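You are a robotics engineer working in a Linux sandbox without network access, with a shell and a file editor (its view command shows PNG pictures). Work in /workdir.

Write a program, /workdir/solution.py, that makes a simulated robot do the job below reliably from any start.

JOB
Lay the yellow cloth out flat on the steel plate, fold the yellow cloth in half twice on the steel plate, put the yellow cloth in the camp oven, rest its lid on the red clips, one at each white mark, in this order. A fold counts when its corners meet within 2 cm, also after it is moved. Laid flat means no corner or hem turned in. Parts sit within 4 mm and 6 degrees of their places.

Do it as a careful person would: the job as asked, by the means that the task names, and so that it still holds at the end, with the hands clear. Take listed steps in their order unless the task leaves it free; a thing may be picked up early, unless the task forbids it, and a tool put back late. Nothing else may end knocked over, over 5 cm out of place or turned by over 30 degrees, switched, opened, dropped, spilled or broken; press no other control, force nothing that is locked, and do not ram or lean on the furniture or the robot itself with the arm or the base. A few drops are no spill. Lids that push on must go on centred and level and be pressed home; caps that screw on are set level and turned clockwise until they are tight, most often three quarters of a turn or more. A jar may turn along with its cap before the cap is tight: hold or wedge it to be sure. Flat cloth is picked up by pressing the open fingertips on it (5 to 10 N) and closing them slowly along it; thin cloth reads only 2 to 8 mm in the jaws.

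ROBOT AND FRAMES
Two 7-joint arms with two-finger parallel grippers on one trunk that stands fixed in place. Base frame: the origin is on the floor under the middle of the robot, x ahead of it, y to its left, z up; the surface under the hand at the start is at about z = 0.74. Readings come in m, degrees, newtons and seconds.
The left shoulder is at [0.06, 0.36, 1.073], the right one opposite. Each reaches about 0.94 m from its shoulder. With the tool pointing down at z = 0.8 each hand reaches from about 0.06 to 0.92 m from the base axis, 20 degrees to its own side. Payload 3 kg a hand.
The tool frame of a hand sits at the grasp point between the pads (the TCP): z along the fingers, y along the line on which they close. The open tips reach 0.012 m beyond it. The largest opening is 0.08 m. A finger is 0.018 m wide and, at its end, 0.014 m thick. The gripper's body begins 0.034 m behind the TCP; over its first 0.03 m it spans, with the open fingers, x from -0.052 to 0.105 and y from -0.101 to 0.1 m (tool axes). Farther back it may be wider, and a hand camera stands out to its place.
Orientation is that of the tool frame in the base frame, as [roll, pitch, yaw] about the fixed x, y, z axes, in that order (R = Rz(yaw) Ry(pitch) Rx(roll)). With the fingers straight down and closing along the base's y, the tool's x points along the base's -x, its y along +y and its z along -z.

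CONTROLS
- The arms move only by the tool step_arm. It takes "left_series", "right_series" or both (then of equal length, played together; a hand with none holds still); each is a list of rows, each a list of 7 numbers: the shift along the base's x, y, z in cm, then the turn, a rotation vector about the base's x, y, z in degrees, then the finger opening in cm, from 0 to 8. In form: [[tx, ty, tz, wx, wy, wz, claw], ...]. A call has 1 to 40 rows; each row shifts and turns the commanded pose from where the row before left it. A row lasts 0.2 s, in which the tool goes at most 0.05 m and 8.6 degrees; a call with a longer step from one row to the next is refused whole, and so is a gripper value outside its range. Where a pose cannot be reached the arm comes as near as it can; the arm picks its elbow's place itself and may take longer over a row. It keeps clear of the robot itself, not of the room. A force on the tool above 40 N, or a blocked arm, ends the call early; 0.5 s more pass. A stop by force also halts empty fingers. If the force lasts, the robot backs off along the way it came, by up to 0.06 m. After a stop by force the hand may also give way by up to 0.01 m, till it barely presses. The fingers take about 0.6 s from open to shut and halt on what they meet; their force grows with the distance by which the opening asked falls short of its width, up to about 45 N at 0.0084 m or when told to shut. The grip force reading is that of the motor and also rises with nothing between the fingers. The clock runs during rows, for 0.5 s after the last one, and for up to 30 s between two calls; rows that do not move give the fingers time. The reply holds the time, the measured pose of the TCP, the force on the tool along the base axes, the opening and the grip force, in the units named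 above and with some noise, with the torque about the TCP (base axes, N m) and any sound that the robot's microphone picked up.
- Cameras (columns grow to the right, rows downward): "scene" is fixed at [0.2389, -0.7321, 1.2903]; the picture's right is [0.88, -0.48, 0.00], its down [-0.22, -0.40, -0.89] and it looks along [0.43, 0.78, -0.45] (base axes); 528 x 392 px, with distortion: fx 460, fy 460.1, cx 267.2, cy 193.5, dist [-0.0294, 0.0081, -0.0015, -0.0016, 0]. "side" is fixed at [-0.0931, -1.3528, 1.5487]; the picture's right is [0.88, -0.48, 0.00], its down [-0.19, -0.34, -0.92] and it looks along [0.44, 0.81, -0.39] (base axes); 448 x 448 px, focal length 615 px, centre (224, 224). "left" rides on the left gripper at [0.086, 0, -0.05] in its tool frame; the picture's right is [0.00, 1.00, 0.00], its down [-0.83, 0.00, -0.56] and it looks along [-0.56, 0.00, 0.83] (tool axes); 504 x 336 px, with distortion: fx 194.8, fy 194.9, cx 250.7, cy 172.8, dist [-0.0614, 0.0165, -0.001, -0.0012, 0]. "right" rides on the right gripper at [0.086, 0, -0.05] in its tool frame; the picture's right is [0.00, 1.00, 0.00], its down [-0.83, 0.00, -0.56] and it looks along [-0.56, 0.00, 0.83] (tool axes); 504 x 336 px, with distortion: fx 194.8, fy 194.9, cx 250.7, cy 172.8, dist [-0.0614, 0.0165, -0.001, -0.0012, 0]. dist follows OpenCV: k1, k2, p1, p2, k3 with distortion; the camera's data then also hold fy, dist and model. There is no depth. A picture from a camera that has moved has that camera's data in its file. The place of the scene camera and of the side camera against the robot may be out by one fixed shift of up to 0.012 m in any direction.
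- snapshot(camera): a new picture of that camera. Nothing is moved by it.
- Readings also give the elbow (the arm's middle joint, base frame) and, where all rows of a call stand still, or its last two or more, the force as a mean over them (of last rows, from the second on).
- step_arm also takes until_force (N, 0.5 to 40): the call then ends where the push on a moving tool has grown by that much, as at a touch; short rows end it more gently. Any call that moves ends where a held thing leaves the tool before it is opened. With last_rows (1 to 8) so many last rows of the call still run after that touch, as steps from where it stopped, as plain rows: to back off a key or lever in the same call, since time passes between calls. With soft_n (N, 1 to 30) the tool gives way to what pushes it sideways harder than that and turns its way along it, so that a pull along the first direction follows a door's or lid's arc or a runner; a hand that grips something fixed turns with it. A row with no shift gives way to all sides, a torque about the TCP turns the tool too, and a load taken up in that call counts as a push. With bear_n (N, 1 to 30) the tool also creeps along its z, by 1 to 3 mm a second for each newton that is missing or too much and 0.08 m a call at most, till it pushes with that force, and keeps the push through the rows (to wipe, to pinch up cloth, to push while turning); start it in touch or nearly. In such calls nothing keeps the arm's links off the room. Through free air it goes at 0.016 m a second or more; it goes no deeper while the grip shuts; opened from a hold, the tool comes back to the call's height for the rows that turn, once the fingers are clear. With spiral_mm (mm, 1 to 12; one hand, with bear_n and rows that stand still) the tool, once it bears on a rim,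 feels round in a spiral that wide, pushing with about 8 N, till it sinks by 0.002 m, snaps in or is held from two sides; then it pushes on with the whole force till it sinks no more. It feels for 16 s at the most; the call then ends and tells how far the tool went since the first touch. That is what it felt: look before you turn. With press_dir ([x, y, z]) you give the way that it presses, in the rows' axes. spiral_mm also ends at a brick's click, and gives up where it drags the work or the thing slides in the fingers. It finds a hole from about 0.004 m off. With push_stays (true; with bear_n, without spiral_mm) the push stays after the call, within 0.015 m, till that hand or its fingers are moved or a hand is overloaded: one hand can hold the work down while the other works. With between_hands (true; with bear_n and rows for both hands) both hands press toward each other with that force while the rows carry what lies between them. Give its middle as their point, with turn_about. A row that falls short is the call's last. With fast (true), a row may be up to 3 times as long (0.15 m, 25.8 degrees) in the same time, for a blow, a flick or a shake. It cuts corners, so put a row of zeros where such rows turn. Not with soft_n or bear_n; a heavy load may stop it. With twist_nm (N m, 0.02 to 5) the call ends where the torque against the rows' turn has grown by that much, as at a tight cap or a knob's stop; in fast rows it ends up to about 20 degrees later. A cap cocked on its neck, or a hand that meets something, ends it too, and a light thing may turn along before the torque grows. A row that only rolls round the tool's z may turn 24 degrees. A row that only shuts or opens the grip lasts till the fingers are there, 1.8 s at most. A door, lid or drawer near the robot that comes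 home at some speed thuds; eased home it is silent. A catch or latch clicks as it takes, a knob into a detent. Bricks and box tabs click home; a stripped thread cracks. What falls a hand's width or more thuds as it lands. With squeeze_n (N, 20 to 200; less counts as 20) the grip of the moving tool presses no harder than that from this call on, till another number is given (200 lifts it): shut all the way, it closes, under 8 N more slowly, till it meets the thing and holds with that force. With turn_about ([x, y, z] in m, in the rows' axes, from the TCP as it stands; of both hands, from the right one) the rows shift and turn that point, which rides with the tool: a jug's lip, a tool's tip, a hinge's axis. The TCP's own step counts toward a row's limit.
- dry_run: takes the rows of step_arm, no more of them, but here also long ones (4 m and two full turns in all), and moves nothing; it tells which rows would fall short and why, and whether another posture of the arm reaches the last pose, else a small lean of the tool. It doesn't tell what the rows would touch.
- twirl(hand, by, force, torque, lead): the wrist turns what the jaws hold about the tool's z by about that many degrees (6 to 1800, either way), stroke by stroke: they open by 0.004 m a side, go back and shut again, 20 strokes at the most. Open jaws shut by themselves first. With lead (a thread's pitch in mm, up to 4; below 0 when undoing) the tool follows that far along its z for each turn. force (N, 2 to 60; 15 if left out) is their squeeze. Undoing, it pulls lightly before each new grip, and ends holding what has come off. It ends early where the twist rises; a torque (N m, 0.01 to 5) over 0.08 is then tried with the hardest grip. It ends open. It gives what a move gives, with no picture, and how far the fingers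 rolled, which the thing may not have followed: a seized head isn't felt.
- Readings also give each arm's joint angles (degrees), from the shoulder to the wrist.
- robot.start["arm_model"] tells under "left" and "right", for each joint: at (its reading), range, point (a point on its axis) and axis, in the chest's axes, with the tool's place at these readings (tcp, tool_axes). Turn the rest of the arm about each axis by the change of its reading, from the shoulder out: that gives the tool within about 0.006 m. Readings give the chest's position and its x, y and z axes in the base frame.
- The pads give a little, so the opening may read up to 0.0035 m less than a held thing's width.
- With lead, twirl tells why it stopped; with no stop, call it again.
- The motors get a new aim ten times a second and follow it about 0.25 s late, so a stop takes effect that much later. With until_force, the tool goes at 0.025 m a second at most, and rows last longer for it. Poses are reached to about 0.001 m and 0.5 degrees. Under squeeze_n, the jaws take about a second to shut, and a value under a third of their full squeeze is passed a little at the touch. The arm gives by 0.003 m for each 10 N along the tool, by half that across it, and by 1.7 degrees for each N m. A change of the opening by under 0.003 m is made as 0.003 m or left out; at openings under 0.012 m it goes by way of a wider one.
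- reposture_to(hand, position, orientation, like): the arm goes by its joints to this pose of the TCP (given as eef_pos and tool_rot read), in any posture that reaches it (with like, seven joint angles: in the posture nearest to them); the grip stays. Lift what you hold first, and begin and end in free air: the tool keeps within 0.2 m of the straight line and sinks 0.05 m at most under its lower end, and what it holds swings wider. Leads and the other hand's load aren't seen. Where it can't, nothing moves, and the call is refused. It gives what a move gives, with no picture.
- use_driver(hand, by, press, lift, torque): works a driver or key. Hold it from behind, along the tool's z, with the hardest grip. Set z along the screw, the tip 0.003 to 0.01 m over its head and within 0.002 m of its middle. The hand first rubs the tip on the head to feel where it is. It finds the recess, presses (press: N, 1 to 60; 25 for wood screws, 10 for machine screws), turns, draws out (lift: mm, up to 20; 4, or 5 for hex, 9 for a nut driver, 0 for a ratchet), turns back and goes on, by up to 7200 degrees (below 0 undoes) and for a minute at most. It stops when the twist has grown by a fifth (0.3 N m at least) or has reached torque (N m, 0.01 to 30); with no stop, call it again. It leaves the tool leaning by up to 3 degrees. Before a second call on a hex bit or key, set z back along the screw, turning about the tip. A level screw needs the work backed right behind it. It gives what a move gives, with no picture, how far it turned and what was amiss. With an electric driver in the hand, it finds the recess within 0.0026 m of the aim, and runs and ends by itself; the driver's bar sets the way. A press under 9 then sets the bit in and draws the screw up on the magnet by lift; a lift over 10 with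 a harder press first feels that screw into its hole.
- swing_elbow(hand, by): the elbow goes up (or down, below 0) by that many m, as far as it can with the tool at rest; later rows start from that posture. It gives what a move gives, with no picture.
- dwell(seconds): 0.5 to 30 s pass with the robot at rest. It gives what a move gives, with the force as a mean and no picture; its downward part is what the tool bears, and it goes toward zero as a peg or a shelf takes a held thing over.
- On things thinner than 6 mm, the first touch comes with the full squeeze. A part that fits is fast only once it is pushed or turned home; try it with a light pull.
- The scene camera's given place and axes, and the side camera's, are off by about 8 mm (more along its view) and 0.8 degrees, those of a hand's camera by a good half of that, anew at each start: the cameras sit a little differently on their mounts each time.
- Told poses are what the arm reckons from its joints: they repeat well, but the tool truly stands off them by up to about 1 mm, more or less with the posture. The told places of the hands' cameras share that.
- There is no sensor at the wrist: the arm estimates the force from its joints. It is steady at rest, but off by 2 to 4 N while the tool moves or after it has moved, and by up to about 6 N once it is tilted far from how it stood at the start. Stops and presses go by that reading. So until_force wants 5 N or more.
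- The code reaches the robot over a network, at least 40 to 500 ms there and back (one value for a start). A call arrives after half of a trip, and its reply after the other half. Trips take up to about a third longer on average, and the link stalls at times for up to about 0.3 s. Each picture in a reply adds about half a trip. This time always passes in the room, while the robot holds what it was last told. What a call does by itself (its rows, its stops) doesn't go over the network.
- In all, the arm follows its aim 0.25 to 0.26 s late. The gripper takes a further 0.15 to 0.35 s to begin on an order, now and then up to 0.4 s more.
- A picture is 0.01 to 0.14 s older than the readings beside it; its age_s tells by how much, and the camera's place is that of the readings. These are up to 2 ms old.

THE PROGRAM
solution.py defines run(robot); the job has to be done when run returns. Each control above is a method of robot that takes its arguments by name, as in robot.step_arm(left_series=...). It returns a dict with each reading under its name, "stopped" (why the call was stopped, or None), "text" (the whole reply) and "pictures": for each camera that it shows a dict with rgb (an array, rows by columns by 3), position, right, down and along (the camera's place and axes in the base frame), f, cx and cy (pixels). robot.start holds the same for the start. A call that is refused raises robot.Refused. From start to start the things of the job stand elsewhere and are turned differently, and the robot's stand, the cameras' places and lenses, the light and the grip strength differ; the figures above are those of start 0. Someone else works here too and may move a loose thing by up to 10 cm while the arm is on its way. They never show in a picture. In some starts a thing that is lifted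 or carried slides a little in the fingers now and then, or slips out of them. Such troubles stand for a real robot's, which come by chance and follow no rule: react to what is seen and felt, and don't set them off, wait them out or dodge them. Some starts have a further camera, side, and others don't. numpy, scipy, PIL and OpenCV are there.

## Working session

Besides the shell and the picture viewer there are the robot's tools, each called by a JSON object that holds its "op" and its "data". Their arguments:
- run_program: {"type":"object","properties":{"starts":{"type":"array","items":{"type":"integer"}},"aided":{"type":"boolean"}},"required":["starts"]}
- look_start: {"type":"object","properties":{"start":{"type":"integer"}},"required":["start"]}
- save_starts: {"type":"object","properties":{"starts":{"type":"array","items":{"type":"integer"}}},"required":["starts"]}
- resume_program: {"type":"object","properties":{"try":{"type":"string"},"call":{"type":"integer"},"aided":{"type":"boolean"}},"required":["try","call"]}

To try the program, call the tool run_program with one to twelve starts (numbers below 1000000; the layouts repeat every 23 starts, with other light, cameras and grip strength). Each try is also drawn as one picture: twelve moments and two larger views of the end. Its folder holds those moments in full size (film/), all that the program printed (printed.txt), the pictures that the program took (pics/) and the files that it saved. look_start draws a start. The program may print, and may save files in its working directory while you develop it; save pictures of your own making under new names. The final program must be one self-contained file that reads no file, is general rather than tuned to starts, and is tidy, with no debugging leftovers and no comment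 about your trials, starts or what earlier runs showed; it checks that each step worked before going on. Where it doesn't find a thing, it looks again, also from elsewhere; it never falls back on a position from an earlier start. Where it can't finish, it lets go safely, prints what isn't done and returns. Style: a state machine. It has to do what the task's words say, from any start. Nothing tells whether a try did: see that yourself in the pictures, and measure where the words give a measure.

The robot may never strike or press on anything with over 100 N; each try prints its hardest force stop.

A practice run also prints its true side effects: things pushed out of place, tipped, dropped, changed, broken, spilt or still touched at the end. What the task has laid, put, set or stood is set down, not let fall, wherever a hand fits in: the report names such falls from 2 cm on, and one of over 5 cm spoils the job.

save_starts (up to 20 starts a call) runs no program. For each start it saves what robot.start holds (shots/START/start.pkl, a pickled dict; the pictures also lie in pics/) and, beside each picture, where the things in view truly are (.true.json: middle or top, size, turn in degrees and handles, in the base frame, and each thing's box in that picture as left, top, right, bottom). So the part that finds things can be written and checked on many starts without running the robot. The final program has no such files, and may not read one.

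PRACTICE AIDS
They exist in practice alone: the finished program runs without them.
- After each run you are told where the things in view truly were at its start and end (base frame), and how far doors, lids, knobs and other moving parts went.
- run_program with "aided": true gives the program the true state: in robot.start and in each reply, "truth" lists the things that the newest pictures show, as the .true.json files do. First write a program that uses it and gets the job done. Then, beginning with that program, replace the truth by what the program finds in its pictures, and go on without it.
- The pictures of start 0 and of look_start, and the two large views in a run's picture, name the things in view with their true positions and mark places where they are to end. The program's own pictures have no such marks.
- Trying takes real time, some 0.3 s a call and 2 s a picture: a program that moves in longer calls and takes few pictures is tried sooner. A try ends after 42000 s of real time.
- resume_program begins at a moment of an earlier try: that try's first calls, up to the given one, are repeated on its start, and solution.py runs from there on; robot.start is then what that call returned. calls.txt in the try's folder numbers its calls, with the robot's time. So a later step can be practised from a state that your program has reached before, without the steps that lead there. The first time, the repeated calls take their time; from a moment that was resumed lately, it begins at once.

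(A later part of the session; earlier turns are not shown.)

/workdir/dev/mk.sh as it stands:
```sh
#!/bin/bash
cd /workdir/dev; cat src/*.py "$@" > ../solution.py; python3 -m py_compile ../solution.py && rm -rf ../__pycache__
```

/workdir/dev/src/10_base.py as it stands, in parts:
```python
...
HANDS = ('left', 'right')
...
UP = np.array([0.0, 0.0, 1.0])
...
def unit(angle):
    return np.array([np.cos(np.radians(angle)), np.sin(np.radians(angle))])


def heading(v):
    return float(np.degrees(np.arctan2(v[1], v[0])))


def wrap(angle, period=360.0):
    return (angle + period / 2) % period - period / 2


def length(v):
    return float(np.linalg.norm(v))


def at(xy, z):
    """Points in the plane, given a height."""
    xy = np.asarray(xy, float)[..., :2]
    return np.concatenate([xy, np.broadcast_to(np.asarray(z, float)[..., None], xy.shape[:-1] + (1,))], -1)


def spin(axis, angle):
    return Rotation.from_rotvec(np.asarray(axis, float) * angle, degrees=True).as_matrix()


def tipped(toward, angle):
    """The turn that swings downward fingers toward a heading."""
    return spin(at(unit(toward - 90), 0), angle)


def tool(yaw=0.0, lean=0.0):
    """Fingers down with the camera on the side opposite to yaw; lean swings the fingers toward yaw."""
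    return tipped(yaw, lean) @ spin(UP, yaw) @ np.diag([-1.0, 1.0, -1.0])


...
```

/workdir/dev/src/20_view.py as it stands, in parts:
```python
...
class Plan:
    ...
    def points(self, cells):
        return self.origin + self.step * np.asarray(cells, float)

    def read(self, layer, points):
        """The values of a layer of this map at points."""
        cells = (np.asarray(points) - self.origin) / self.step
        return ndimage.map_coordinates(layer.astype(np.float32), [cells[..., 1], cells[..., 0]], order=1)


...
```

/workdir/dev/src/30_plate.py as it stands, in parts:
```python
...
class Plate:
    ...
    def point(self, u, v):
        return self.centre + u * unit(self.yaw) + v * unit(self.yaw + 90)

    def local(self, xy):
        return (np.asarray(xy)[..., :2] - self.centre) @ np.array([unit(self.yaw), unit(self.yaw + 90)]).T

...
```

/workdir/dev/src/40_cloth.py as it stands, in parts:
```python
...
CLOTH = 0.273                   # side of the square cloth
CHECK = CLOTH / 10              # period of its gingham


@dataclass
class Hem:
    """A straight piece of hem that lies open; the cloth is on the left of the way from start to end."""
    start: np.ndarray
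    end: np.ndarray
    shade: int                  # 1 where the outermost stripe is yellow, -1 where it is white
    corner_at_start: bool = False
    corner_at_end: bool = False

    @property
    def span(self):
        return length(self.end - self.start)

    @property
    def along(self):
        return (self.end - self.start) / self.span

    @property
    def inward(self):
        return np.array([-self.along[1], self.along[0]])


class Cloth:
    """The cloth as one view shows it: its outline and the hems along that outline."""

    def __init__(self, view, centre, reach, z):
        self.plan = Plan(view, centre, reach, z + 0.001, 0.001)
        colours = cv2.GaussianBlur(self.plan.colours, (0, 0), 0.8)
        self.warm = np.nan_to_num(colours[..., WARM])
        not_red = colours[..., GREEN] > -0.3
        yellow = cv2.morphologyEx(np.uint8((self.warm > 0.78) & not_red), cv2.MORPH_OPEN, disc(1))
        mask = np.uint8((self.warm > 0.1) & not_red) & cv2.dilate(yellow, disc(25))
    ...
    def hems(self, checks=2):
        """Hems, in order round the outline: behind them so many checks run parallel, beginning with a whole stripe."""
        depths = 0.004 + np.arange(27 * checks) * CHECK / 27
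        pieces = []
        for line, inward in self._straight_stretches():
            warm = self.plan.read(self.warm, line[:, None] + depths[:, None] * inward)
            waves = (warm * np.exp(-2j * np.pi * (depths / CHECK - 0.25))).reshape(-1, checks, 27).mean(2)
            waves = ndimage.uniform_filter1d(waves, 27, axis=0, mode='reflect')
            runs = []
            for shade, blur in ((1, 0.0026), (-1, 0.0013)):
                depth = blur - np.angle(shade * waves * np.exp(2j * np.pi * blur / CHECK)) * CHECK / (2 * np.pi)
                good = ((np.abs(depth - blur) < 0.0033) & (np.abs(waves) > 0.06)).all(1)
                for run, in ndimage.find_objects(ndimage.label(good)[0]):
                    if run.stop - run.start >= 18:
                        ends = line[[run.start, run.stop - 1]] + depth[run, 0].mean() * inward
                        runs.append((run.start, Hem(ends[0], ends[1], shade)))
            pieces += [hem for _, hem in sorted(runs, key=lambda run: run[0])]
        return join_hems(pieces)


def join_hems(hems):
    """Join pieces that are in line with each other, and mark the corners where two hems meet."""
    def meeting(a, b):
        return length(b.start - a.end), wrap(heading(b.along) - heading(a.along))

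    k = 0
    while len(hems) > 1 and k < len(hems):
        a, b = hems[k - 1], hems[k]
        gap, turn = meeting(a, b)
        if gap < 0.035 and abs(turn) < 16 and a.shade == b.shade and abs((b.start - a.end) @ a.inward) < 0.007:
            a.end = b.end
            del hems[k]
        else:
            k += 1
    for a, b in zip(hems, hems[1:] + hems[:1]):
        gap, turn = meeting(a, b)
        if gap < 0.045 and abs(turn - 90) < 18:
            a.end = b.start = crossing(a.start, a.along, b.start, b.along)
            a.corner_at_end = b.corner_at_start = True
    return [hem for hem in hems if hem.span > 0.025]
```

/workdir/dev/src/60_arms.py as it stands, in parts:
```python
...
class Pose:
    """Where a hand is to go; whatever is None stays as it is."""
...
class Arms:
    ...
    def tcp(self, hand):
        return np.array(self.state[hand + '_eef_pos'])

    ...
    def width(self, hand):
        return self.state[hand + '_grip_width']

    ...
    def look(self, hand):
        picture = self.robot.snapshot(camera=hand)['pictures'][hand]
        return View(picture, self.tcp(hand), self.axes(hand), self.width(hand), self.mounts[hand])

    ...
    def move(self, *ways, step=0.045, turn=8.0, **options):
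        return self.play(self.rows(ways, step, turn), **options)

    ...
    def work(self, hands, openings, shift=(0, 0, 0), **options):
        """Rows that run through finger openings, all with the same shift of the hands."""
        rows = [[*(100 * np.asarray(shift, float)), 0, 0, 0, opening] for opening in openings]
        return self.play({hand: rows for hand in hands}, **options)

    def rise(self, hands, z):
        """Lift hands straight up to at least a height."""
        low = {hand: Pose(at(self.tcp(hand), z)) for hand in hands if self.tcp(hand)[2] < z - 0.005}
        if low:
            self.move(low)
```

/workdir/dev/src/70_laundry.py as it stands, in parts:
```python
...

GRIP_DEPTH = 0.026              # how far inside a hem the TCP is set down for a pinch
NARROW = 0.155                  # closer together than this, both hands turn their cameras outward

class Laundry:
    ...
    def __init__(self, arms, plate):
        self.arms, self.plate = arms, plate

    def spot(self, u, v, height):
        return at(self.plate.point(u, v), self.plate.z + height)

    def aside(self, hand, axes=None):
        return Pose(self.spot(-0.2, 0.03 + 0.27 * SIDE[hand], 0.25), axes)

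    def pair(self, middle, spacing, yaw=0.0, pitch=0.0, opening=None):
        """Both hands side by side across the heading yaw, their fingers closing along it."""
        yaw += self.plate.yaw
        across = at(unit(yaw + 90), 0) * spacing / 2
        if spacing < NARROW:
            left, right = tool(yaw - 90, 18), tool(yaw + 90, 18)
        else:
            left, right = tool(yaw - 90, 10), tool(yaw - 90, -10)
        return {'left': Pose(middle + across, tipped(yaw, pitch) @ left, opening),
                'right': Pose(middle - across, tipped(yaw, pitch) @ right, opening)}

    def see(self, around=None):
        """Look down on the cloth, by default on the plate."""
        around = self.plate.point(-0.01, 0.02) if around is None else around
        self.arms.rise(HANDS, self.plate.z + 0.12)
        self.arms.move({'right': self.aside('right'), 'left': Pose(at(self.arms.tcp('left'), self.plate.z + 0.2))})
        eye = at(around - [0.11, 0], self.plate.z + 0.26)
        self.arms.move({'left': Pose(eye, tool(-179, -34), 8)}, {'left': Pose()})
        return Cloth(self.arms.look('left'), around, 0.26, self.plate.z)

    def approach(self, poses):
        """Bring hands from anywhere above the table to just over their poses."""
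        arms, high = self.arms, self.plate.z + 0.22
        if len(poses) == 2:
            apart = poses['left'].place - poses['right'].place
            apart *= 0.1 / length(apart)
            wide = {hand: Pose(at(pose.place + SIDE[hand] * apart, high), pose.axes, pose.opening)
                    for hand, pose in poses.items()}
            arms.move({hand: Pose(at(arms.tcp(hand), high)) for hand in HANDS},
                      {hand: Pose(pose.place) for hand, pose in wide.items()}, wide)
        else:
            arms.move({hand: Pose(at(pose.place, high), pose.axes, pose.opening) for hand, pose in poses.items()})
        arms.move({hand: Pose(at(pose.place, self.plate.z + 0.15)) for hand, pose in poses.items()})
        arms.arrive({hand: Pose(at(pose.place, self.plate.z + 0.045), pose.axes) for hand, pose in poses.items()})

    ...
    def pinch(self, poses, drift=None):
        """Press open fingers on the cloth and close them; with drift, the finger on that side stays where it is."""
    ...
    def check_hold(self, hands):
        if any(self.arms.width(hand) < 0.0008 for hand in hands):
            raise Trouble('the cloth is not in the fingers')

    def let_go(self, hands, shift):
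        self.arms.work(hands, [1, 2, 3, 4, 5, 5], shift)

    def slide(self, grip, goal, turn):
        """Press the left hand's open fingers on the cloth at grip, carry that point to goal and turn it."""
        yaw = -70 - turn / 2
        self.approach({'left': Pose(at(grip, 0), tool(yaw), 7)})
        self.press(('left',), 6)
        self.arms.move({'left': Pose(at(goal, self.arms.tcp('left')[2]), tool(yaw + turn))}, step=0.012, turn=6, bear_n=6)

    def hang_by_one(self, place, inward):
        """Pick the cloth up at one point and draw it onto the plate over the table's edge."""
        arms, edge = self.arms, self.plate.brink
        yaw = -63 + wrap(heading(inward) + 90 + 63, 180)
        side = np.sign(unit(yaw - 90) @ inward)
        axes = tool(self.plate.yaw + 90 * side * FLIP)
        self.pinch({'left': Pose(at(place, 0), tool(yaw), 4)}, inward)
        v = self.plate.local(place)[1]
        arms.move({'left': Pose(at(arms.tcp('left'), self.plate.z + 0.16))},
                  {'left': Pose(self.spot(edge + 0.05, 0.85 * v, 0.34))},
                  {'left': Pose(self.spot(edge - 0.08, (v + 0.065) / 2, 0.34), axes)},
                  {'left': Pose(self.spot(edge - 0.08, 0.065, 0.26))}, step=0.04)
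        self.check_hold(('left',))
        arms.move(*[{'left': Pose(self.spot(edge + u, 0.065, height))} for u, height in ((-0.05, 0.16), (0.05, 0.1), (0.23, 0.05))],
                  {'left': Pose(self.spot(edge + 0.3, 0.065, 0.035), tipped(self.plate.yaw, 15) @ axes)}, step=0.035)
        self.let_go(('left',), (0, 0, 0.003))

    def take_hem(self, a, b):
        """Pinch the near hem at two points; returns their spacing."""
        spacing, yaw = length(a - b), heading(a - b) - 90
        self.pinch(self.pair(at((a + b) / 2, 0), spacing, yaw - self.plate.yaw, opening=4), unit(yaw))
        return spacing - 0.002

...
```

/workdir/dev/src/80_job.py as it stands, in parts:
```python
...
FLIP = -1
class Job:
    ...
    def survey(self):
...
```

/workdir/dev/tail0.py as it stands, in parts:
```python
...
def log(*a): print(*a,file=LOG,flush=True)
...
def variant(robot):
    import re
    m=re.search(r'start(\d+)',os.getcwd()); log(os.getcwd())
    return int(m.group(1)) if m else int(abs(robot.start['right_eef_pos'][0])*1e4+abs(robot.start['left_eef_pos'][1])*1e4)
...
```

View /tmp/c.png

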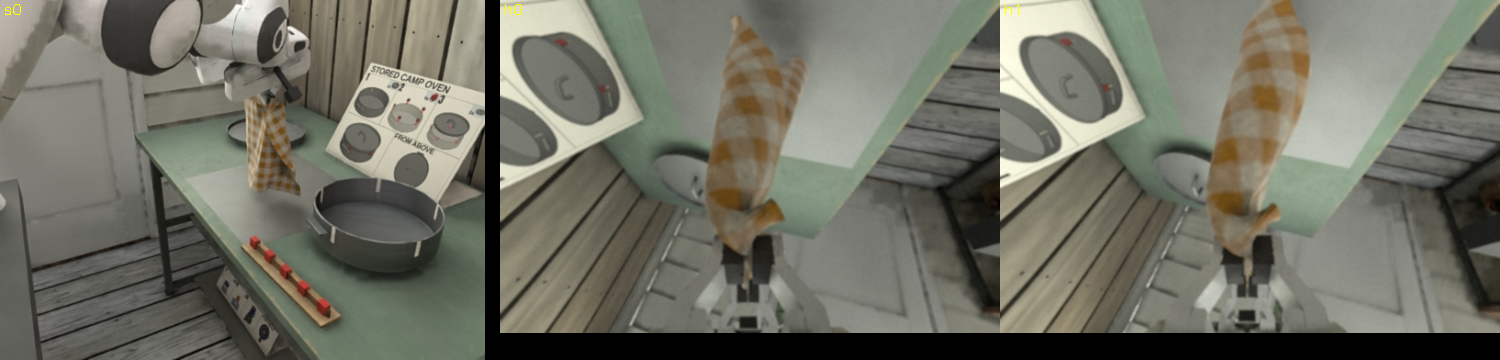

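```bash
cd /workdir/dev; python3 - <<'EOF'
s=open('src/40_cloth.py').read()
s=s.replace('''        return join_hems(pieces)

''','''        return join_hems(pieces)

    def covers(self, point):
        return self.plan.read(self.mask, np.array([point]))[0] > 0.5

    def hem_grips(self):
        """For each hem, pleated or not, that is open far enough: where two hands can pinch one layer of it."""
        hems = self.hems()
        corners = [hem.start for hem in self.hems(1) + hems if hem.corner_at_start]
        for k, first in enumerate(hems):
            last = None
            for hem in hems[k:] + hems[:k]:
                if last and not (hem.shade == last.shade and length(hem.start - last.end) < 0.07
                                 and abs(wrap(heading(hem.along) - heading(first.along))) < 30):
                    break
                last = hem
                ends = [self._end_grip(first.start, first.along, first.inward, corners),
                        self._end_grip(last.end, -last.along, last.inward, corners)]
                spare = length(ends[0][0] - ends[1][0]) - sum(end[2] for end in ends) - CLOSEST
                give = sum(end[2] - end[3] for end in ends)
                if spare + give > 0:
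                    share = np.clip(-spare / give, 0, 1)
                    margins = [end[2] + share * (end[3] - end[2]) for end in ends]
                    yield Grips([end[0] + margin * end[1] for end, margin in zip(ends, margins)],
                                [margin if end[4] else None for end, margin in zip(ends, margins)],
                                spare + CLOSEST)

    def _end_grip(self, end, along, inward, corners):
        """A grip's line near the end of a hem, the wanted and the least distance from that end, and if it is a corner."""
        for corner in corners:
            if abs((corner - end) @ inward) < 0.008 and -0.035 < (corner - end) @ along < 0.01:
                return corner + GRIP_DEPTH * inward, along, 0.04, 0.033, True
        goes_on = self.covers(end - 0.025 * along + 0.012 * inward)
        return (end + GRIP_DEPTH * inward, along) + ((0.016, 0.012) if goes_on else (0.052, 0.025)) + (False,)

''')
s=s.replace('''class Cloth:
''','''@dataclass
class Grips:
    """Two pinch points on one hem, the left one first when the hem faces the robot."""
    points: list
    overhangs: list             # from each to the corner beyond it, None where that is hidden
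    worth: float                # their spacing, less what had to be given up in safe distance

    @property
    def yaw(self):
        return heading(self.points[0] - self.points[1]) - 90

    @property
    def spacing(self):
        return length(self.points[0] - self.points[1])

    @property
    def middle(self):
        return (self.points[0] + self.points[1]) / 2


class Cloth:
''')
s=s.replace('''period of its gingham
''','''period of its gingham
GRIP_DEPTH = 0.026              # how far inside a hem the TCP is set down for a pinch
CLOSEST = 0.086                 # least spacing of the two hands
''')
open('src/40_cloth.py','w').write(s)

s=open('src/70_laundry.py').read()
s=s.replace("GRIP_DEPTH = 0.026              # how far inside a hem the TCP is set down for a pinch\n","")
s=s.replace("NARROW = 0.155 ","NARROW = 0.15  ")
a=s.index('    def pair('); b=s.index('    def approach(')
s=s[:a]+'''    def pair(self, middle, spacing, yaw=0.0, pitch=0.0, opening=None):
        """Both hands side by side across the heading yaw, their fingers closing along it."""
        across = at(unit(yaw + 90), 0) * spacing / 2
        lean = np.interp(spacing, *(((0.09, 0.15), (20, 10)) if self.outward else ((0.15, 0.18), (15, 10))))
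        right = tool(yaw + 90, lean) if self.outward else tool(yaw - 90, -lean)
        return {'left': Pose(middle + across, tipped(yaw, pitch) @ tool(yaw - 90, lean), opening),
                'right': Pose(middle - across, tipped(yaw, pitch) @ right, opening)}

    def see(self, around=None):
        """Look down on the cloth, by default on the plate."""
        around = self.plate.point(-0.02, 0.04) if around is None else around
        self.arms.rise(HANDS, self.plate.z + 0.1)
        self.arms.move({'right': self.aside('right'), 'left': Pose(at(self.arms.tcp('left'), self.plate.z + 0.2))})
        eye = at(around - [0.125, 0], self.plate.z + 0.275)
        self.arms.move({'left': Pose(eye, tool(-179, -34), 8)}, {'left': Pose()})
        return Cloth(self.arms.look('left'), around, 0.28, self.plate.z)

'''+s[b:]
s=s.replace("        self.arms, self.plate = arms, plate\n","        self.arms, self.plate = arms, plate\n        self.outward = False    # whether the right hand's camera points away from the left hand\n")
s=s.replace("tool(yaw), 7)})","tool(yaw), 8)})").replace("step=0.012, turn=6, bear_n=6","step=0.008, turn=4, bear_n=6")
a=s.index('    def take_hem(')
s=s[:a]+'''    def can_take(self, grips):
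        """Whether both hands get at these grips while staying over the plate."""
        yaw = wrap(grips.yaw - self.plate.yaw)
        outward = grips.spacing < NARROW or yaw < -8
        u, v = self.plate.local(grips.points[1] + (0.12 if outward else 0.04) * unit(grips.yaw - 90))
        room = v > (-0.17 if u < -0.13 else -0.125) and self.plate.local(grips.points[1])[0] < -0.03
        on_table = min(self.plate.local(point)[0] for point in grips.points) > self.plate.brink + 0.04
        return room and on_table and -55 < yaw < (5 if outward else 25)

    def take_hem(self, grips):
        """Pinch a hem with both hands, lift it and pull it taut; returns the hands' spacing."""
        arms = self.arms
        self.outward = grips.spacing < NARROW or wrap(grips.yaw - self.plate.yaw) < -8
        self.pinch(self.pair(at(grips.middle, 0), grips.spacing, grips.yaw, opening=4), unit(grips.yaw))
        middle = (arms.tcp('left') + arms.tcp('right')) / 2
        spacing = grips.spacing + 0.002
        arms.move(self.pair(at(middle, self.plate.z + 0.08), spacing, grips.yaw),
                  self.pair(at(middle, self.plate.z + 0.2), spacing, self.plate.yaw), step=0.03)
        widest = CLOTH - sum(overhang or 0.035 for overhang in grips.overhangs)
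        if widest > spacing + 0.005:
            arms.move(self.pair(at(middle, self.plate.z + 0.2), widest, self.plate.yaw), step=0.002, until_force=5)
            spacing = length(arms.tcp('left') - arms.tcp('right')) - 0.003
        self.check_hold(HANDS)
        return spacing

    def lane(self, grips, spacing):
        """The v along which to carry a hem, so that the cloth lands on the plate and the right hand has room."""
        left, right = grips.overhangs
        rest = CLOTH - spacing
        left = left or (rest - right if right else rest / 2)
        return max(0.02 + (rest / 2 - left), spacing / 2 - (0.005 if self.outward else 0.09))

    def draw_over_edge(self, spacing, v):
        """Hang the cloth beyond the table's edge and draw it onto the plate; its far hem comes to lie nearest."""
        def way(u, height, pitch=0):
            return self.pair(self.spot(self.plate.brink + u, v, height), spacing, self.plate.yaw, pitch)

        self.arms.move(way(0.05, 0.28), way(-0.05, 0.29), way(-0.06, 0.18), step=0.04)
        self.check_hold(HANDS)
        self.arms.move(way(0.01, 0.13), way(0.14, 0.08, 5), way(0.21, 0.05, 15), way(0.245, 0.034, 25), step=0.03)
        self.let_go(HANDS, (0, 0, 0.002))

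    def lay_out(self, spacing, v):
        """Lift the cloth by its hem over the far side of the plate and lay it down toward the robot."""
        def way(u, height, pitch=0):
            return self.pair(self.spot(u, v, height), spacing, self.plate.yaw, pitch)

        arms = self.arms
        arms.move(way(-0.025, 0.25, 15), way(0.055, 0.275, 35), way(0.105, 0.27, 45), step=0.04)
        arms.move(way(0.12, 0.26, 50), step=0.007)
        arms.work(HANDS, [0] * 3)
        self.check_hold(HANDS)
        arms.move(way(0.115, 0.245, 50), way(0.055, 0.21, 35), step=0.02)
        arms.move(way(-0.025, 0.13, 15), way(-0.095, 0.05), way(-0.125, 0.019), step=0.03)
        arms.work(HANDS, [0] * 2, bear_n=3)
        arms.work(HANDS, np.arange(0.7, 4.8, 0.5), at(-0.0027 * unit(self.plate.yaw), 0), bear_n=3)


'''
s=s.replace("90 * side * FLIP","-90 * side")
open('src/70_laundry.py','w').write(s)
EOF
sed -i 's/self.plate.yaw + -90 \* side/self.plate.yaw - 90 * side/' src/70_laundry.py
cat > exp15.py <<'EOF'
def one(L,hems,d):
    h=max(hems,key=lambda h:h.span+0.2*(h.corner_at_start or h.corner_at_end))
    p=h.start+d*h.along if h.corner_at_start else h.end-d*h.along if h.corner_at_end else (h.start+h.end)/2
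    L.hang_by_one(p+GRIP_DEPTH*h.inward,h.inward)
def best(L,c):
    def score(g):
        yaw=abs(wrap(g.yaw-L.plate.yaw))
        return g.worth+0.06*all(g.overhangs)+0.025*L.can_take(g)-0.0002*yaw
    return max(c.hem_grips(),key=score,default=None)
def isflat(c):
    box=cv2.minAreaRect(np.float32(c.outline*1000))[1]
    return c.area>1.0*CLOTH**2 and min(box)>270
def flatten(job,out,rounds=5):
    L=job.laundry; pl=job.plate; drawn=False
    for n in range(rounds):
        try:
            TAG[0]='flat%d'%n; c=L.see(); g=best(L,c); out.append('%.2f/%.0f'%(c.area/CLOTH**2,1000*g.worth if g else 0)); log(g)
            if isflat(c): return c
            if n==rounds-1: break
            for _ in range(2):
                if g is None or L.can_take(g): break
                turn=wrap(pl.yaw-g.yaw-(20 if g.spacing<NARROW else 0)); 
                if g.spacing>=NARROW and abs(turn)>50: turn+=-35 if turn>0 else 15
                goal=pl.point(-0.115,0.07)
                L.slide(c.centre,goal+spin(UP,turn)[:2,:2]@(c.centre-g.middle),turn); out.append('s%.0f'%turn)
                TAG[0]='slid%d'%n; c=L.see(); g=best(L,c); log(g)
            if g is None or not L.can_take(g):
                one(L,c.hems(1),0.04); drawn=False; out.append('one'); continue
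            sp=L.take_hem(g); full=all(g.overhangs) and sp+sum(g.overhangs)>CLOTH-0.015
            out.append('w%.1f,%.1f'%(job.arms.width('left')*1000,job.arms.width('right')*1000))
            if full or drawn: L.lay_out(sp,L.lane(g,sp)); out.append('lay'+'!'*full); drawn=False
            else: L.draw_over_edge(sp,L.lane(g,sp)); drawn=True; out.append('draw')
        except Trouble:
            log(traceback.format_exc()); out.append('TR')
            try: job.arms.work(HANDS,[2,4,5,5])
            except Trouble: pass
def run(robot):
    k=variant(robot); job=Job(robot); arms=job.arms
    where=job.survey(); L=job.laundry; pl=job.plate
    TAG[0]='heap'; c=L.see(where); out=[]
    try:
        one(L,c.hems(1),0.04)
        flatten(job,out,5)
    except Exception: log(traceback.format_exc()); out.append('ERR')
    print(*out)
EOF
./mk.sh tail0.py exp15.py
cat >> lib.py <<'EOF'
_dc=draw_cloth
def draw_cloth(v,c,label=''):
    im=_dc(v,c,label); n=im.shape[0]-1
    g=max(c.hem_grips(),key=lambda g:g.worth+0.06*all(g.overhangs)-0.0004*abs(wrap(g.yaw)),default=None)
    if g and 'heap' not in label:
        for p,o in zip(g.points,g.overhangs):
            q=(p-c.plan.origin)/c.plan.step; cv2.drawMarker(im,(int(n-q[1]),int(n-q[0])),(0,160,0) if o else (0,0,0),cv2.MARKER_TILTED_CROSS,12,3)
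    return im
EOF
python3 strip.py 025 0.55 flat 0,2,4,5,6,8,9,11
```

```text
(no output)
```

View /tmp/c.png

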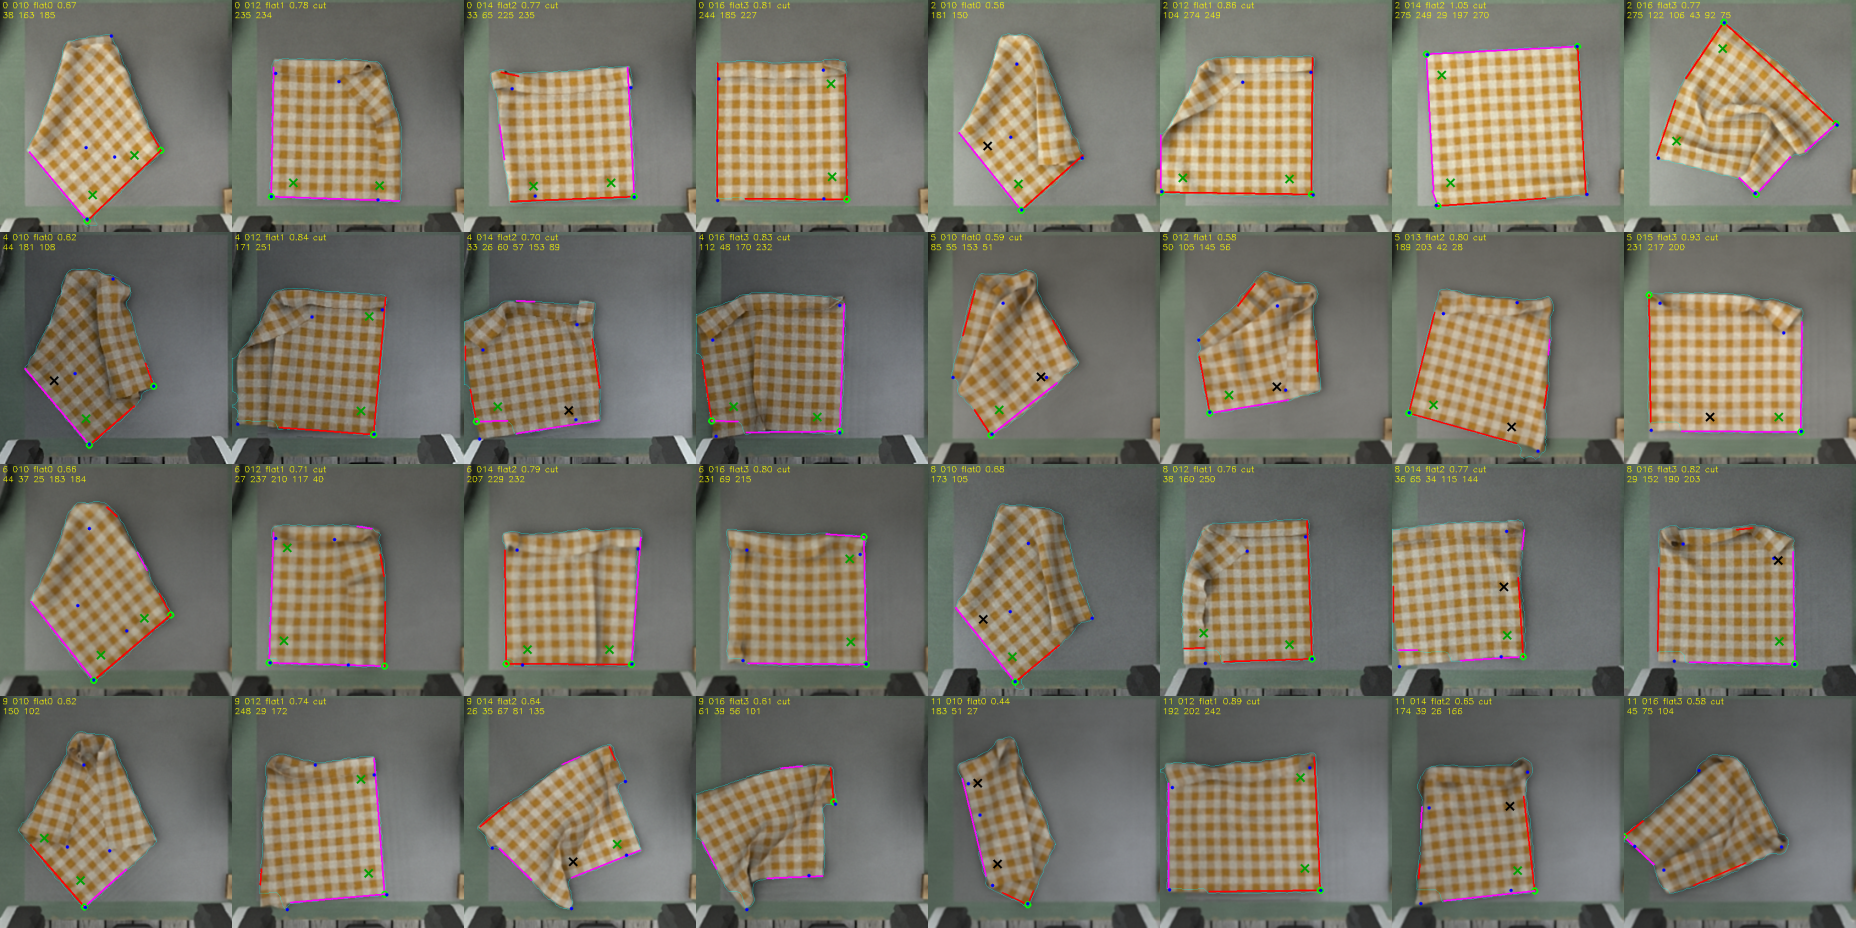

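```bash
cd /workdir/dev; python3 - <<'EOF'
s=open('src/40_cloth.py').read()
a=s.index('    def hem_grips('); b=s.index('def join_hems(')
s=s[:a]+'''    def hem_grips(self):
        """For each hem, pleated or not, that is open far enough: where two hands can pinch one layer of it."""
        hems = self.hems()
        for k, first in enumerate(hems):
            last = None
            for hem in hems[k:] + hems[:k]:
                if last and not (hem.shade == last.shade and length(hem.start - last.end) < 0.07
                                 and abs(wrap(heading(hem.along) - heading(first.along))) < 30):
                    break
                last = hem
                span, legs = length(last.end - first.start), np.array([first.leg_at_start, last.leg_at_end])
                corners = (legs > 0.06) & ((legs == legs.max()) | (span > CLOTH - 0.02))
                ends = ((first.start, first.along, first.inward), (last.end, -last.along, last.inward))
                wanted, least = np.array([(0.04, 0.033) if corner else
                                          (0.016, 0.012) if self.covers(end - 0.025 * along + 0.012 * inward) else
                                          (0.05, 0.025) for corner, (end, along, inward) in zip(corners, ends)]).T
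                share = max(0.0, (CLOSEST + wanted.sum() - span) / (wanted - least).sum())
                if share <= 1:
                    margins = wanted + share * (least - wanted)
                    points = [end + m * along + GRIP_DEPTH * inward for m, (end, along, inward) in zip(margins, ends)]
                    yield Grips(points, margins, corners, span - wanted.sum())


'''+s[b:]
s=s.replace('''    corner_at_start: bool = False
    corner_at_end: bool = False
''','''    leg_at_start: float = 0.0   # length of the hem that it meets in a corner, if any
    leg_at_end: float = 0.0
''').replace("a.corner_at_end = b.corner_at_start = True","a.leg_at_end, b.leg_at_start = b.span, a.span")
s=s.replace('''    overhangs: list             # from each to the corner beyond it, None where that is hidden
''','''    margins: np.ndarray         # from each to the end of what is seen of the hem
    corners: np.ndarray         # whether that end is a corner of the cloth
''')
open('src/40_cloth.py','w').write(s)
s=open('src/70_laundry.py').read()
s=s.replace("widest = CLOTH - sum(overhang or 0.035 for overhang in grips.overhangs)","widest = CLOTH - np.maximum(grips.margins, 0.035).sum()")
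s=s.replace('''        left, right = grips.overhangs
        rest = CLOTH - spacing
        left = left or (rest - right if right else rest / 2)
        return max(0.02 + (rest / 2 - left), spacing''','''        hidden = CLOTH - spacing - grips.margins.sum()
        shift = (grips.margins[1] - grips.margins[0]) / 2 + hidden / 2 * (int(grips.corners[0]) - int(grips.corners[1]))
        return max(0.02 + shift, spacing''')
open('src/70_laundry.py','w').write(s)
s=open('exp15.py').read()
s=s.replace("h.span+0.2*(h.corner_at_start or h.corner_at_end)","h.span+0.2*(h.leg_at_start+h.leg_at_end>0)+max(h.leg_at_start,h.leg_at_end)*0.5").replace("corner_at","leg_at").replace("0.06*all(g.overhangs)","0.05*(g.worth>0.17 and g.spacing+g.margins.sum()>CLOTH-0.015)").replace("full=all(g.overhangs) and sp+sum(g.overhangs)>CLOTH-0.015","full=sp+g.margins.sum()>CLOTH-0.018").replace("0.025*L.can_take(g)-0.0002*yaw","0.025*L.can_take(g)-0.0003*yaw")
open('exp15.py','w').write(s)
s=open('lib.py').read()
s=s.replace("corner_at","leg_at").replace("g.worth+0.06*all(g.overhangs)","g.worth").replace("g.overhangs","g.corners")
open('lib.py','w').write(s)
EOF
./mk.sh tail0.py exp15.py; python3 strip.py 025 0.3 flat 0,2
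```

```text
(no output)
```

{"op": "run_program", "data": {"starts": [0,1,2,3,4,5,6,9], "aided": true}}

```text
start 0: the program ran to its end; ended at 142 s after 67 calls; force stops 0; side effects: ov cloth is still touched; picture: runs/027_start0/film.png
truly, at the start (base frame, m): yellow cloth middle [0.676, 0.537, 0.759], its own corners [[0.672, 0.545, 0.741], [0.682, 0.451, 0.746], [0.697, 0.455, 0.763], [0.602, 0.611, 0.741]], 29% lying open; steel plate top [0.765, 0.085, 0.74], turned -90.0 degrees; oven top [0.825, -0.208, 0.766], turned -99.0 degrees; camp oven middle [0.825, -0.208, 0.786], turned -99.0 degrees; rim clip middle [0.591, -0.112, 0.76], turned -87.0 degrees; rim clip middle [0.594, -0.166, 0.76], turned -87.0 degrees; rim clip middle [0.597, -0.22, 0.76], turned -87.0 degrees; rim clip middle [0.6, -0.274, 0.76], turned -87.0 degrees; rim clip middle [0.603, -0.328, 0.76], turned -87.0 degrees; camp oven lid middle [0.945, 0.444, 0.766], turned -88.0 degrees; clip board middle [0.597, -0.22, 0.752], turned -87.0 degrees
truly, at the end (base frame, m): yellow cloth middle [0.739, 0.104, 0.742], its own corners [[0.601, -0.011, 0.741], [0.87, -0.034, 0.742], [0.876, 0.239, 0.741], [0.601, 0.224, 0.744]], 90% lying open; steel plate top [0.765, 0.085, 0.74], turned -90.0 degrees; oven top [0.825, -0.208, 0.766], turned -99.0 degrees; camp oven middle [0.825, -0.208, 0.786], turned -99.0 degrees; rim clip middle [0.591, -0.112, 0.76], turned -87.0 degrees; rim clip middle [0.594, -0.166, 0.76], turned -87.0 degrees; rim clip middle [0.597, -0.22, 0.76], turned -87.0 degrees; rim clip middle [0.6, -0.274, 0.76], turned -87.0 degrees; rim clip middle [0.603, -0.328, 0.76], turned -87.0 degrees; camp oven lid middle [0.945,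 0.444, 0.766], turned -88.0 degrees; clip board middle [0.597, -0.22, 0.752], turned -87.0 degrees
0.63/96 w2.3,1.9 draw 0.84/192 w1.9,1.9 ERR

start 1: the program ran to its end; ended at 209 s after 88 calls; force stops 0; side effects: ov cloth is still touched; picture: runs/027_start1/film.png
truly, at the start (base frame, m): yellow cloth middle [0.676, 0.537, 0.759], its own corners [[0.671, 0.546, 0.741], [0.682, 0.451, 0.746], [0.697, 0.456, 0.763], [0.602, 0.611, 0.741]], 29% lying open; steel plate top [0.765, 0.085, 0.74], turned -90.0 degrees; oven top [0.84, -0.272, 0.766], turned -82.0 degrees; camp oven middle [0.84, -0.272, 0.786], turned -82.0 degrees; rim clip middle [0.617, -0.126, 0.76], turned -93.0 degrees; rim clip middle [0.614, -0.18, 0.76], turned -93.0 degrees; rim clip middle [0.611, -0.234, 0.76], turned -93.0 degrees; rim clip middle [0.608, -0.288, 0.76], turned -93.0 degrees; rim clip middle [0.605, -0.342, 0.76], turned -93.0 degrees; camp oven lid middle [0.941, 0.435, 0.766], turned -87.0 degrees; clip board middle [0.611, -0.234, 0.752], turned -93.0 degrees
truly, at the end (base frame, m): yellow cloth middle [0.737, 0.105, 0.742], its own corners [[0.598, 0.234, 0.741], [0.6, -0.025, 0.742], [0.874, -0.03, 0.747], [0.87, 0.244, 0.746]], 93% lying open; steel plate top [0.765, 0.085, 0.74], turned -90.0 degrees; oven top [0.84, -0.272, 0.766], turned -82.0 degrees; camp oven middle [0.84, -0.272, 0.786], turned -82.0 degrees; rim clip middle [0.617, -0.126, 0.76], turned -93.0 degrees; rim clip middle [0.614, -0.18, 0.76], turned -93.0 degrees; rim clip middle [0.611, -0.234, 0.76], turned -93.0 degrees; rim clip middle [0.608, -0.288, 0.76], turned -93.0 degrees; rim clip middle [0.605, -0.342, 0.76], turned -93.0 degrees; camp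 oven lid middle [0.941, 0.435, 0.766], turned -87.0 degrees; clip board middle [0.611, -0.234, 0.752], turned -93.0 degrees; burner head middle [0.875, 0.075, 0.388], turned -90.0 degrees
0.59/83 w2.6,2.0 draw 0.71/160 s-81 s-34 w2.0,2.0 ERR

start 2: the program ran to its end; ended at 194 s after 89 calls; force stops 0; side effects: ov cloth is still touched; picture: runs/027_start2/film.png
truly, at the start (base frame, m): yellow cloth middle [0.676, 0.537, 0.759], its own corners [[0.671, 0.546, 0.741], [0.682, 0.451, 0.746], [0.697, 0.456, 0.763], [0.602, 0.611, 0.741]], 29% lying open; steel plate top [0.765, 0.085, 0.74], turned -90.0 degrees; oven top [0.83, -0.287, 0.766], turned -94.0 degrees; camp oven middle [0.83, -0.287, 0.786], turned -94.0 degrees; rim clip middle [0.625, -0.119, 0.76], turned -92.0 degrees; rim clip middle [0.623, -0.173, 0.76], turned -92.0 degrees; rim clip middle [0.621, -0.227, 0.76], turned -92.0 degrees; rim clip middle [0.619, -0.281, 0.76], turned -92.0 degrees; rim clip middle [0.617, -0.335, 0.76], turned -92.0 degrees; camp oven lid middle [0.946, 0.441, 0.766], turned -89.0 degrees; clip board middle [0.621, -0.227, 0.752], turned -92.0 degrees
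truly, at the end (base frame, m): yellow cloth middle [0.736, 0.165, 0.743], its own corners [[0.874, 0.301, 0.741], [0.622, 0.24, 0.766], [0.594, 0.05, 0.741], [0.862, 0.035, 0.75]], 89% lying open; steel plate top [0.765, 0.085, 0.74], turned -90.0 degrees; oven top [0.83, -0.287, 0.766], turned -94.0 degrees; camp oven middle [0.83, -0.287, 0.786], turned -94.0 degrees; rim clip middle [0.625, -0.119, 0.76], turned -92.0 degrees; rim clip middle [0.623, -0.173, 0.76], turned -92.0 degrees; rim clip middle [0.621, -0.227, 0.76], turned -92.0 degrees; rim clip middle [0.619, -0.281, 0.76], turned -92.0 degrees; rim clip middle [0.617, -0.335, 0.76], turned -92.0 degrees; camp oven lid middle [0.946, 0.441, 0.766], turned -89.0 degrees; clip board middle [0.621, -0.227, 0.752], turned -92.0 degrees; pot support middle [0.865, -0.002, 0.4], turned -90.0 degrees; burner head middle [0.875, 0.075, 0.388], turned -90.0 degrees
0.61/78 s-67 w1.9,1.9 draw 0.63/145 s71 w2.2,2.2 ERR

start 3: the program ran to its end; ended at 281 s after 112 calls; force stops 0; side effects: ov cloth is still touched; picture: runs/027_start3/film.png
truly, at the start (base frame, m): yellow cloth middle [0.676, 0.537, 0.759], its own corners [[0.671, 0.546, 0.741], [0.682, 0.451, 0.746], [0.697, 0.456, 0.763], [0.602, 0.611, 0.741]], 29% lying open; steel plate top [0.765, 0.085, 0.74], turned -90.0 degrees; oven top [0.815, -0.189, 0.766], turned -96.0 degrees; camp oven middle [0.815, -0.189, 0.786], turned -96.0 degrees; rim clip middle [0.605, -0.122, 0.76], turned -89.0 degrees; rim clip middle [0.606, -0.176, 0.76], turned -89.0 degrees; rim clip middle [0.607, -0.23, 0.76], turned -89.0 degrees; rim clip middle [0.608, -0.284, 0.76], turned -89.0 degrees; rim clip middle [0.609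, -0.338, 0.76], turned -89.0 degrees; camp oven lid middle [0.929, 0.452, 0.766], turned -105.0 degrees; clip board middle [0.607, -0.23, 0.752], turned -89.0 degrees
truly, at the end (base frame, m): yellow cloth middle [0.721, 0.113, 0.742], its own corners [[0.583, 0.248, 0.741], [0.64, 0.025, 0.741], [0.86, -0.021, 0.741], [0.861, 0.247, 0.743]], 97% lying open; steel plate top [0.765, 0.085, 0.74], turned -90.0 degrees; oven top [0.815, -0.189, 0.766], turned -96.0 degrees; camp oven middle [0.815, -0.189, 0.786], turned -96.0 degrees; rim clip middle [0.605, -0.122, 0.76], turned -89.0 degrees; rim clip middle [0.606, -0.176, 0.76], turned -89.0 degrees; rim clip middle [0.607, -0.23, 0.76], turned -89.0 degrees; rim clip middle [0.608, -0.284, 0.76], turned -89.0 degrees; rim clip middle [0.609, -0.338, 0.76], turned -89.0 degrees; camp oven lid middle [0.929, 0.452, 0.766], turned -105.0 degrees; clip board middle [0.607, -0.23, 0.752], turned -89.0 degrees
0.65/91 s-67 s36 one 0.48/56 s-63 w2.3,2.0 draw 0.73/119 w2.6,2.0 ERR

start 4: the program ran to its end; ended at 153 s after 68 calls; force stops 0; side effects: ov cloth is still touched; picture: runs/027_start4/film.png
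truly, at the start (base frame, m): yellow cloth middle [0.676, 0.537, 0.759], its own corners [[0.671, 0.546, 0.741], [0.682, 0.451, 0.746], [0.697, 0.456, 0.763], [0.602, 0.611, 0.741]], 29% lying open; steel plate top [0.765, 0.085, 0.74], turned -90.0 degrees; oven top [0.817, -0.262, 0.766], turned -92.0 degrees; camp oven middle [0.817, -0.262, 0.786], turned -92.0 degrees; rim clip middle [0.608, -0.129, 0.76], turned -91.0 degrees; rim clip middle [0.607, -0.183, 0.76], turned -91.0 degrees; rim clip middle [0.606, -0.237, 0.76], turned -91.0 degrees; rim clip middle [0.605, -0.291, 0.76], turned -91.0 degrees; rim clip middle [0.605, -0.345, 0.76], turned -91.0 degrees; camp oven lid middle [0.921, 0.429, 0.766], turned -89.0 degrees; clip board middle [0.606, -0.237, 0.752], turned -91.0 degrees
truly, at the end (base frame, m): yellow cloth middle [0.729, 0.107, 0.742], its own corners [[0.597, -0.024, 0.741], [0.87, -0.026, 0.742], [0.859, 0.248, 0.741], [0.583, 0.234, 0.741]], 96% lying open; steel plate top [0.765, 0.085, 0.74], turned -90.0 degrees; oven top [0.817, -0.262, 0.766], turned -92.0 degrees; camp oven middle [0.817, -0.262, 0.786], turned -92.0 degrees; rim clip middle [0.608, -0.129, 0.76], turned -91.0 degrees; rim clip middle [0.607, -0.183, 0.76], turned -91.0 degrees; rim clip middle [0.606, -0.237, 0.76], turned -91.0 degrees; rim clip middle [0.605, -0.291, 0.76], turned -91.0 degrees; rim clip middle [0.605, -0.345, 0.76], turned -91.0 degrees; camp oven lid middle [0.921, 0.429, 0.766], turned -89.0 degrees; clip board middle [0.606, -0.237, 0.752], turned -91.0 degrees
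0.60/64 w2.2,2.2 draw 0.70/157 w2.2,2.2 ERR

start 5: the program ran to its end; ended at 189 s after 78 calls; force stops 0; side effects: ov cloth is still touched; picture: runs/027_start5/film.png
truly, at the start (base frame, m): yellow cloth middle [0.676, 0.537, 0.759], its own corners [[0.672, 0.545, 0.741], [0.682, 0.451, 0.746], [0.697, 0.455, 0.763], [0.602, 0.611, 0.741]], 29% lying open; steel plate top [0.765, 0.085, 0.74], turned -90.0 degrees; oven top [0.831, -0.255, 0.766], turned -93.0 degrees; camp oven middle [0.831, -0.255, 0.786], turned -93.0 degrees; rim clip middle [0.596, -0.112, 0.76], turned -91.0 degrees; rim clip middle [0.594, -0.166, 0.76], turned -91.0 degrees; rim clip middle [0.593, -0.22, 0.76], turned -91.0 degrees; rim clip middle [0.592, -0.274, 0.76], turned -91.0 degrees; rim clip middle [0.591, -0.328, 0.76], turned -91.0 degrees; camp oven lid middle [0.936, 0.443, 0.766], turned -82.0 degrees; clip board middle [0.593, -0.22, 0.752], turned -91.0 degrees
truly, at the end (base frame, m): yellow cloth middle [0.738, 0.103, 0.742], its own corners [[0.602, 0.23, 0.741], [0.6, -0.022, 0.746], [0.872, -0.035, 0.741], [0.872, 0.241, 0.741]], 91% lying open; steel plate top [0.765, 0.085, 0.74], turned -90.0 degrees; oven top [0.831, -0.255, 0.766], turned -93.0 degrees; camp oven middle [0.831, -0.255, 0.786], turned -93.0 degrees; rim clip middle [0.596, -0.112, 0.76], turned -91.0 degrees; rim clip middle [0.594, -0.166, 0.76], turned -91.0 degrees; rim clip middle [0.593, -0.22, 0.76], turned -91.0 degrees; rim clip middle [0.592, -0.274, 0.76], turned -91.0 degrees; rim clip middle [0.591, -0.328, 0.76], turned -91.0 degrees; camp oven lid middle [0.936, 0.443, 0.766], turned -82.0 degrees; clip board middle [0.593, -0.22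, 0.752], turned -91.0 degrees
0.60/60 w2.2,2.2 draw 0.65/152 s-78 w2.6,2.6 ERR

start 6: the program ran to its end; ended at 177 s after 78 calls; force stops 0; side effects: ov cloth is still touched; picture: runs/027_start6/film.png
truly, at the start (base frame, m): yellow cloth middle [0.676, 0.537, 0.759], its own corners [[0.672, 0.545, 0.741], [0.682, 0.451, 0.746], [0.697, 0.455, 0.763], [0.602, 0.611, 0.741]], 29% lying open; steel plate top [0.765, 0.085, 0.74], turned -90.0 degrees; oven top [0.829, -0.26, 0.766], turned -94.0 degrees; camp oven middle [0.829, -0.26, 0.786], turned -94.0 degrees; rim clip middle [0.601, -0.122, 0.76], turned -90.0 degrees; rim clip middle [0.601, -0.176, 0.76], turned -90.0 degrees; rim clip middle [0.602, -0.23, 0.76], turned -90.0 degrees; rim clip middle [0.602, -0.284, 0.76], turned -90.0 degrees; rim clip middle [0.602, -0.338, 0.76], turned -90.0 degrees; camp oven lid middle [0.935, 0.426, 0.766], turned -94.0 degrees; clip board middle [0.602, -0.23, 0.752], turned -90.0 degrees
truly, at the end (base frame, m): yellow cloth middle [0.736, 0.126, 0.743], its own corners [[0.872, -0.012, 0.741], [0.869, 0.261, 0.741], [0.601, 0.247, 0.741], [0.633, 0.07, 0.754]], 89% lying open; steel plate top [0.765, 0.085, 0.74], turned -90.0 degrees; oven top [0.829, -0.26, 0.766], turned -94.0 degrees; camp oven middle [0.829, -0.26, 0.786], turned -94.0 degrees; rim clip middle [0.601, -0.122, 0.76], turned -90.0 degrees; rim clip middle [0.601, -0.176, 0.76], turned -90.0 degrees; rim clip middle [0.602, -0.23, 0.76], turned -90.0 degrees; rim clip middle [0.602, -0.284, 0.76], turned -90.0 degrees; rim clip middle [0.602, -0.338, 0.76], turned -90.0 degrees; camp oven lid middle [0.935, 0.426, 0.766], turned -94.0 degrees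; clip board middle [0.602, -0.23, 0.752], turned -90.0 degrees
0.63/89 s-58 w2.5,2.3 draw 0.75/140 w2.1,2.1 ERR

start 9: the program ran to its end; ended at 149 s after 71 calls; force stops 0; side effects: ov cloth is still touched; picture: runs/027_start9/film.png
truly, at the start (base frame, m): yellow cloth middle [0.676, 0.537, 0.759], its own corners [[0.671, 0.546, 0.741], [0.682, 0.451, 0.746], [0.697, 0.456, 0.763], [0.602, 0.611, 0.741]], 29% lying open; steel plate top [0.765, 0.085, 0.74], turned -90.0 degrees; oven top [0.806, -0.208, 0.766], turned -90.0 degrees; camp oven middle [0.806, -0.208, 0.786], turned -90.0 degrees; rim clip middle [0.608, -0.117, 0.76], turned -93.0 degrees; rim clip middle [0.605, -0.171, 0.76], turned -93.0 degrees; rim clip middle [0.602, -0.225, 0.76], turned -93.0 degrees; rim clip middle [0.599, -0.279, 0.76], turned -93.0 degrees; rim clip middle [0.596, -0.333, 0.76], turned -93.0 degrees; camp oven lid middle [0.945, 0.444, 0.766], turned -86.0 degrees; clip board middle [0.602, -0.225, 0.752], turned -93.0 degrees
truly, at the end (base frame, m): yellow cloth middle [0.725, 0.107, 0.741], its own corners [[0.59, -0.032, 0.741], [0.581, 0.238, 0.741], [0.857, 0.25, 0.741], [0.866, -0.024, 0.741]], 99% lying open; steel plate top [0.765, 0.085, 0.74], turned -90.0 degrees; oven top [0.806, -0.208, 0.766], turned -90.0 degrees; camp oven middle [0.806, -0.208, 0.786], turned -90.0 degrees; rim clip middle [0.608, -0.117, 0.76], turned -93.0 degrees; rim clip middle [0.605, -0.171, 0.76], turned -93.0 degrees; rim clip middle [0.602, -0.225, 0.76], turned -93.0 degrees; rim clip middle [0.599, -0.279, 0.76], turned -93.0 degrees; rim clip middle [0.596, -0.333, 0.76], turned -93.0 degrees; camp oven lid middle [0.945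, 0.444, 0.766], turned -86.0 degrees; clip board middle [0.602, -0.225, 0.752], turned -93.0 degrees
0.70/128 s-53 s8 w2.3,2.1 ERR
```

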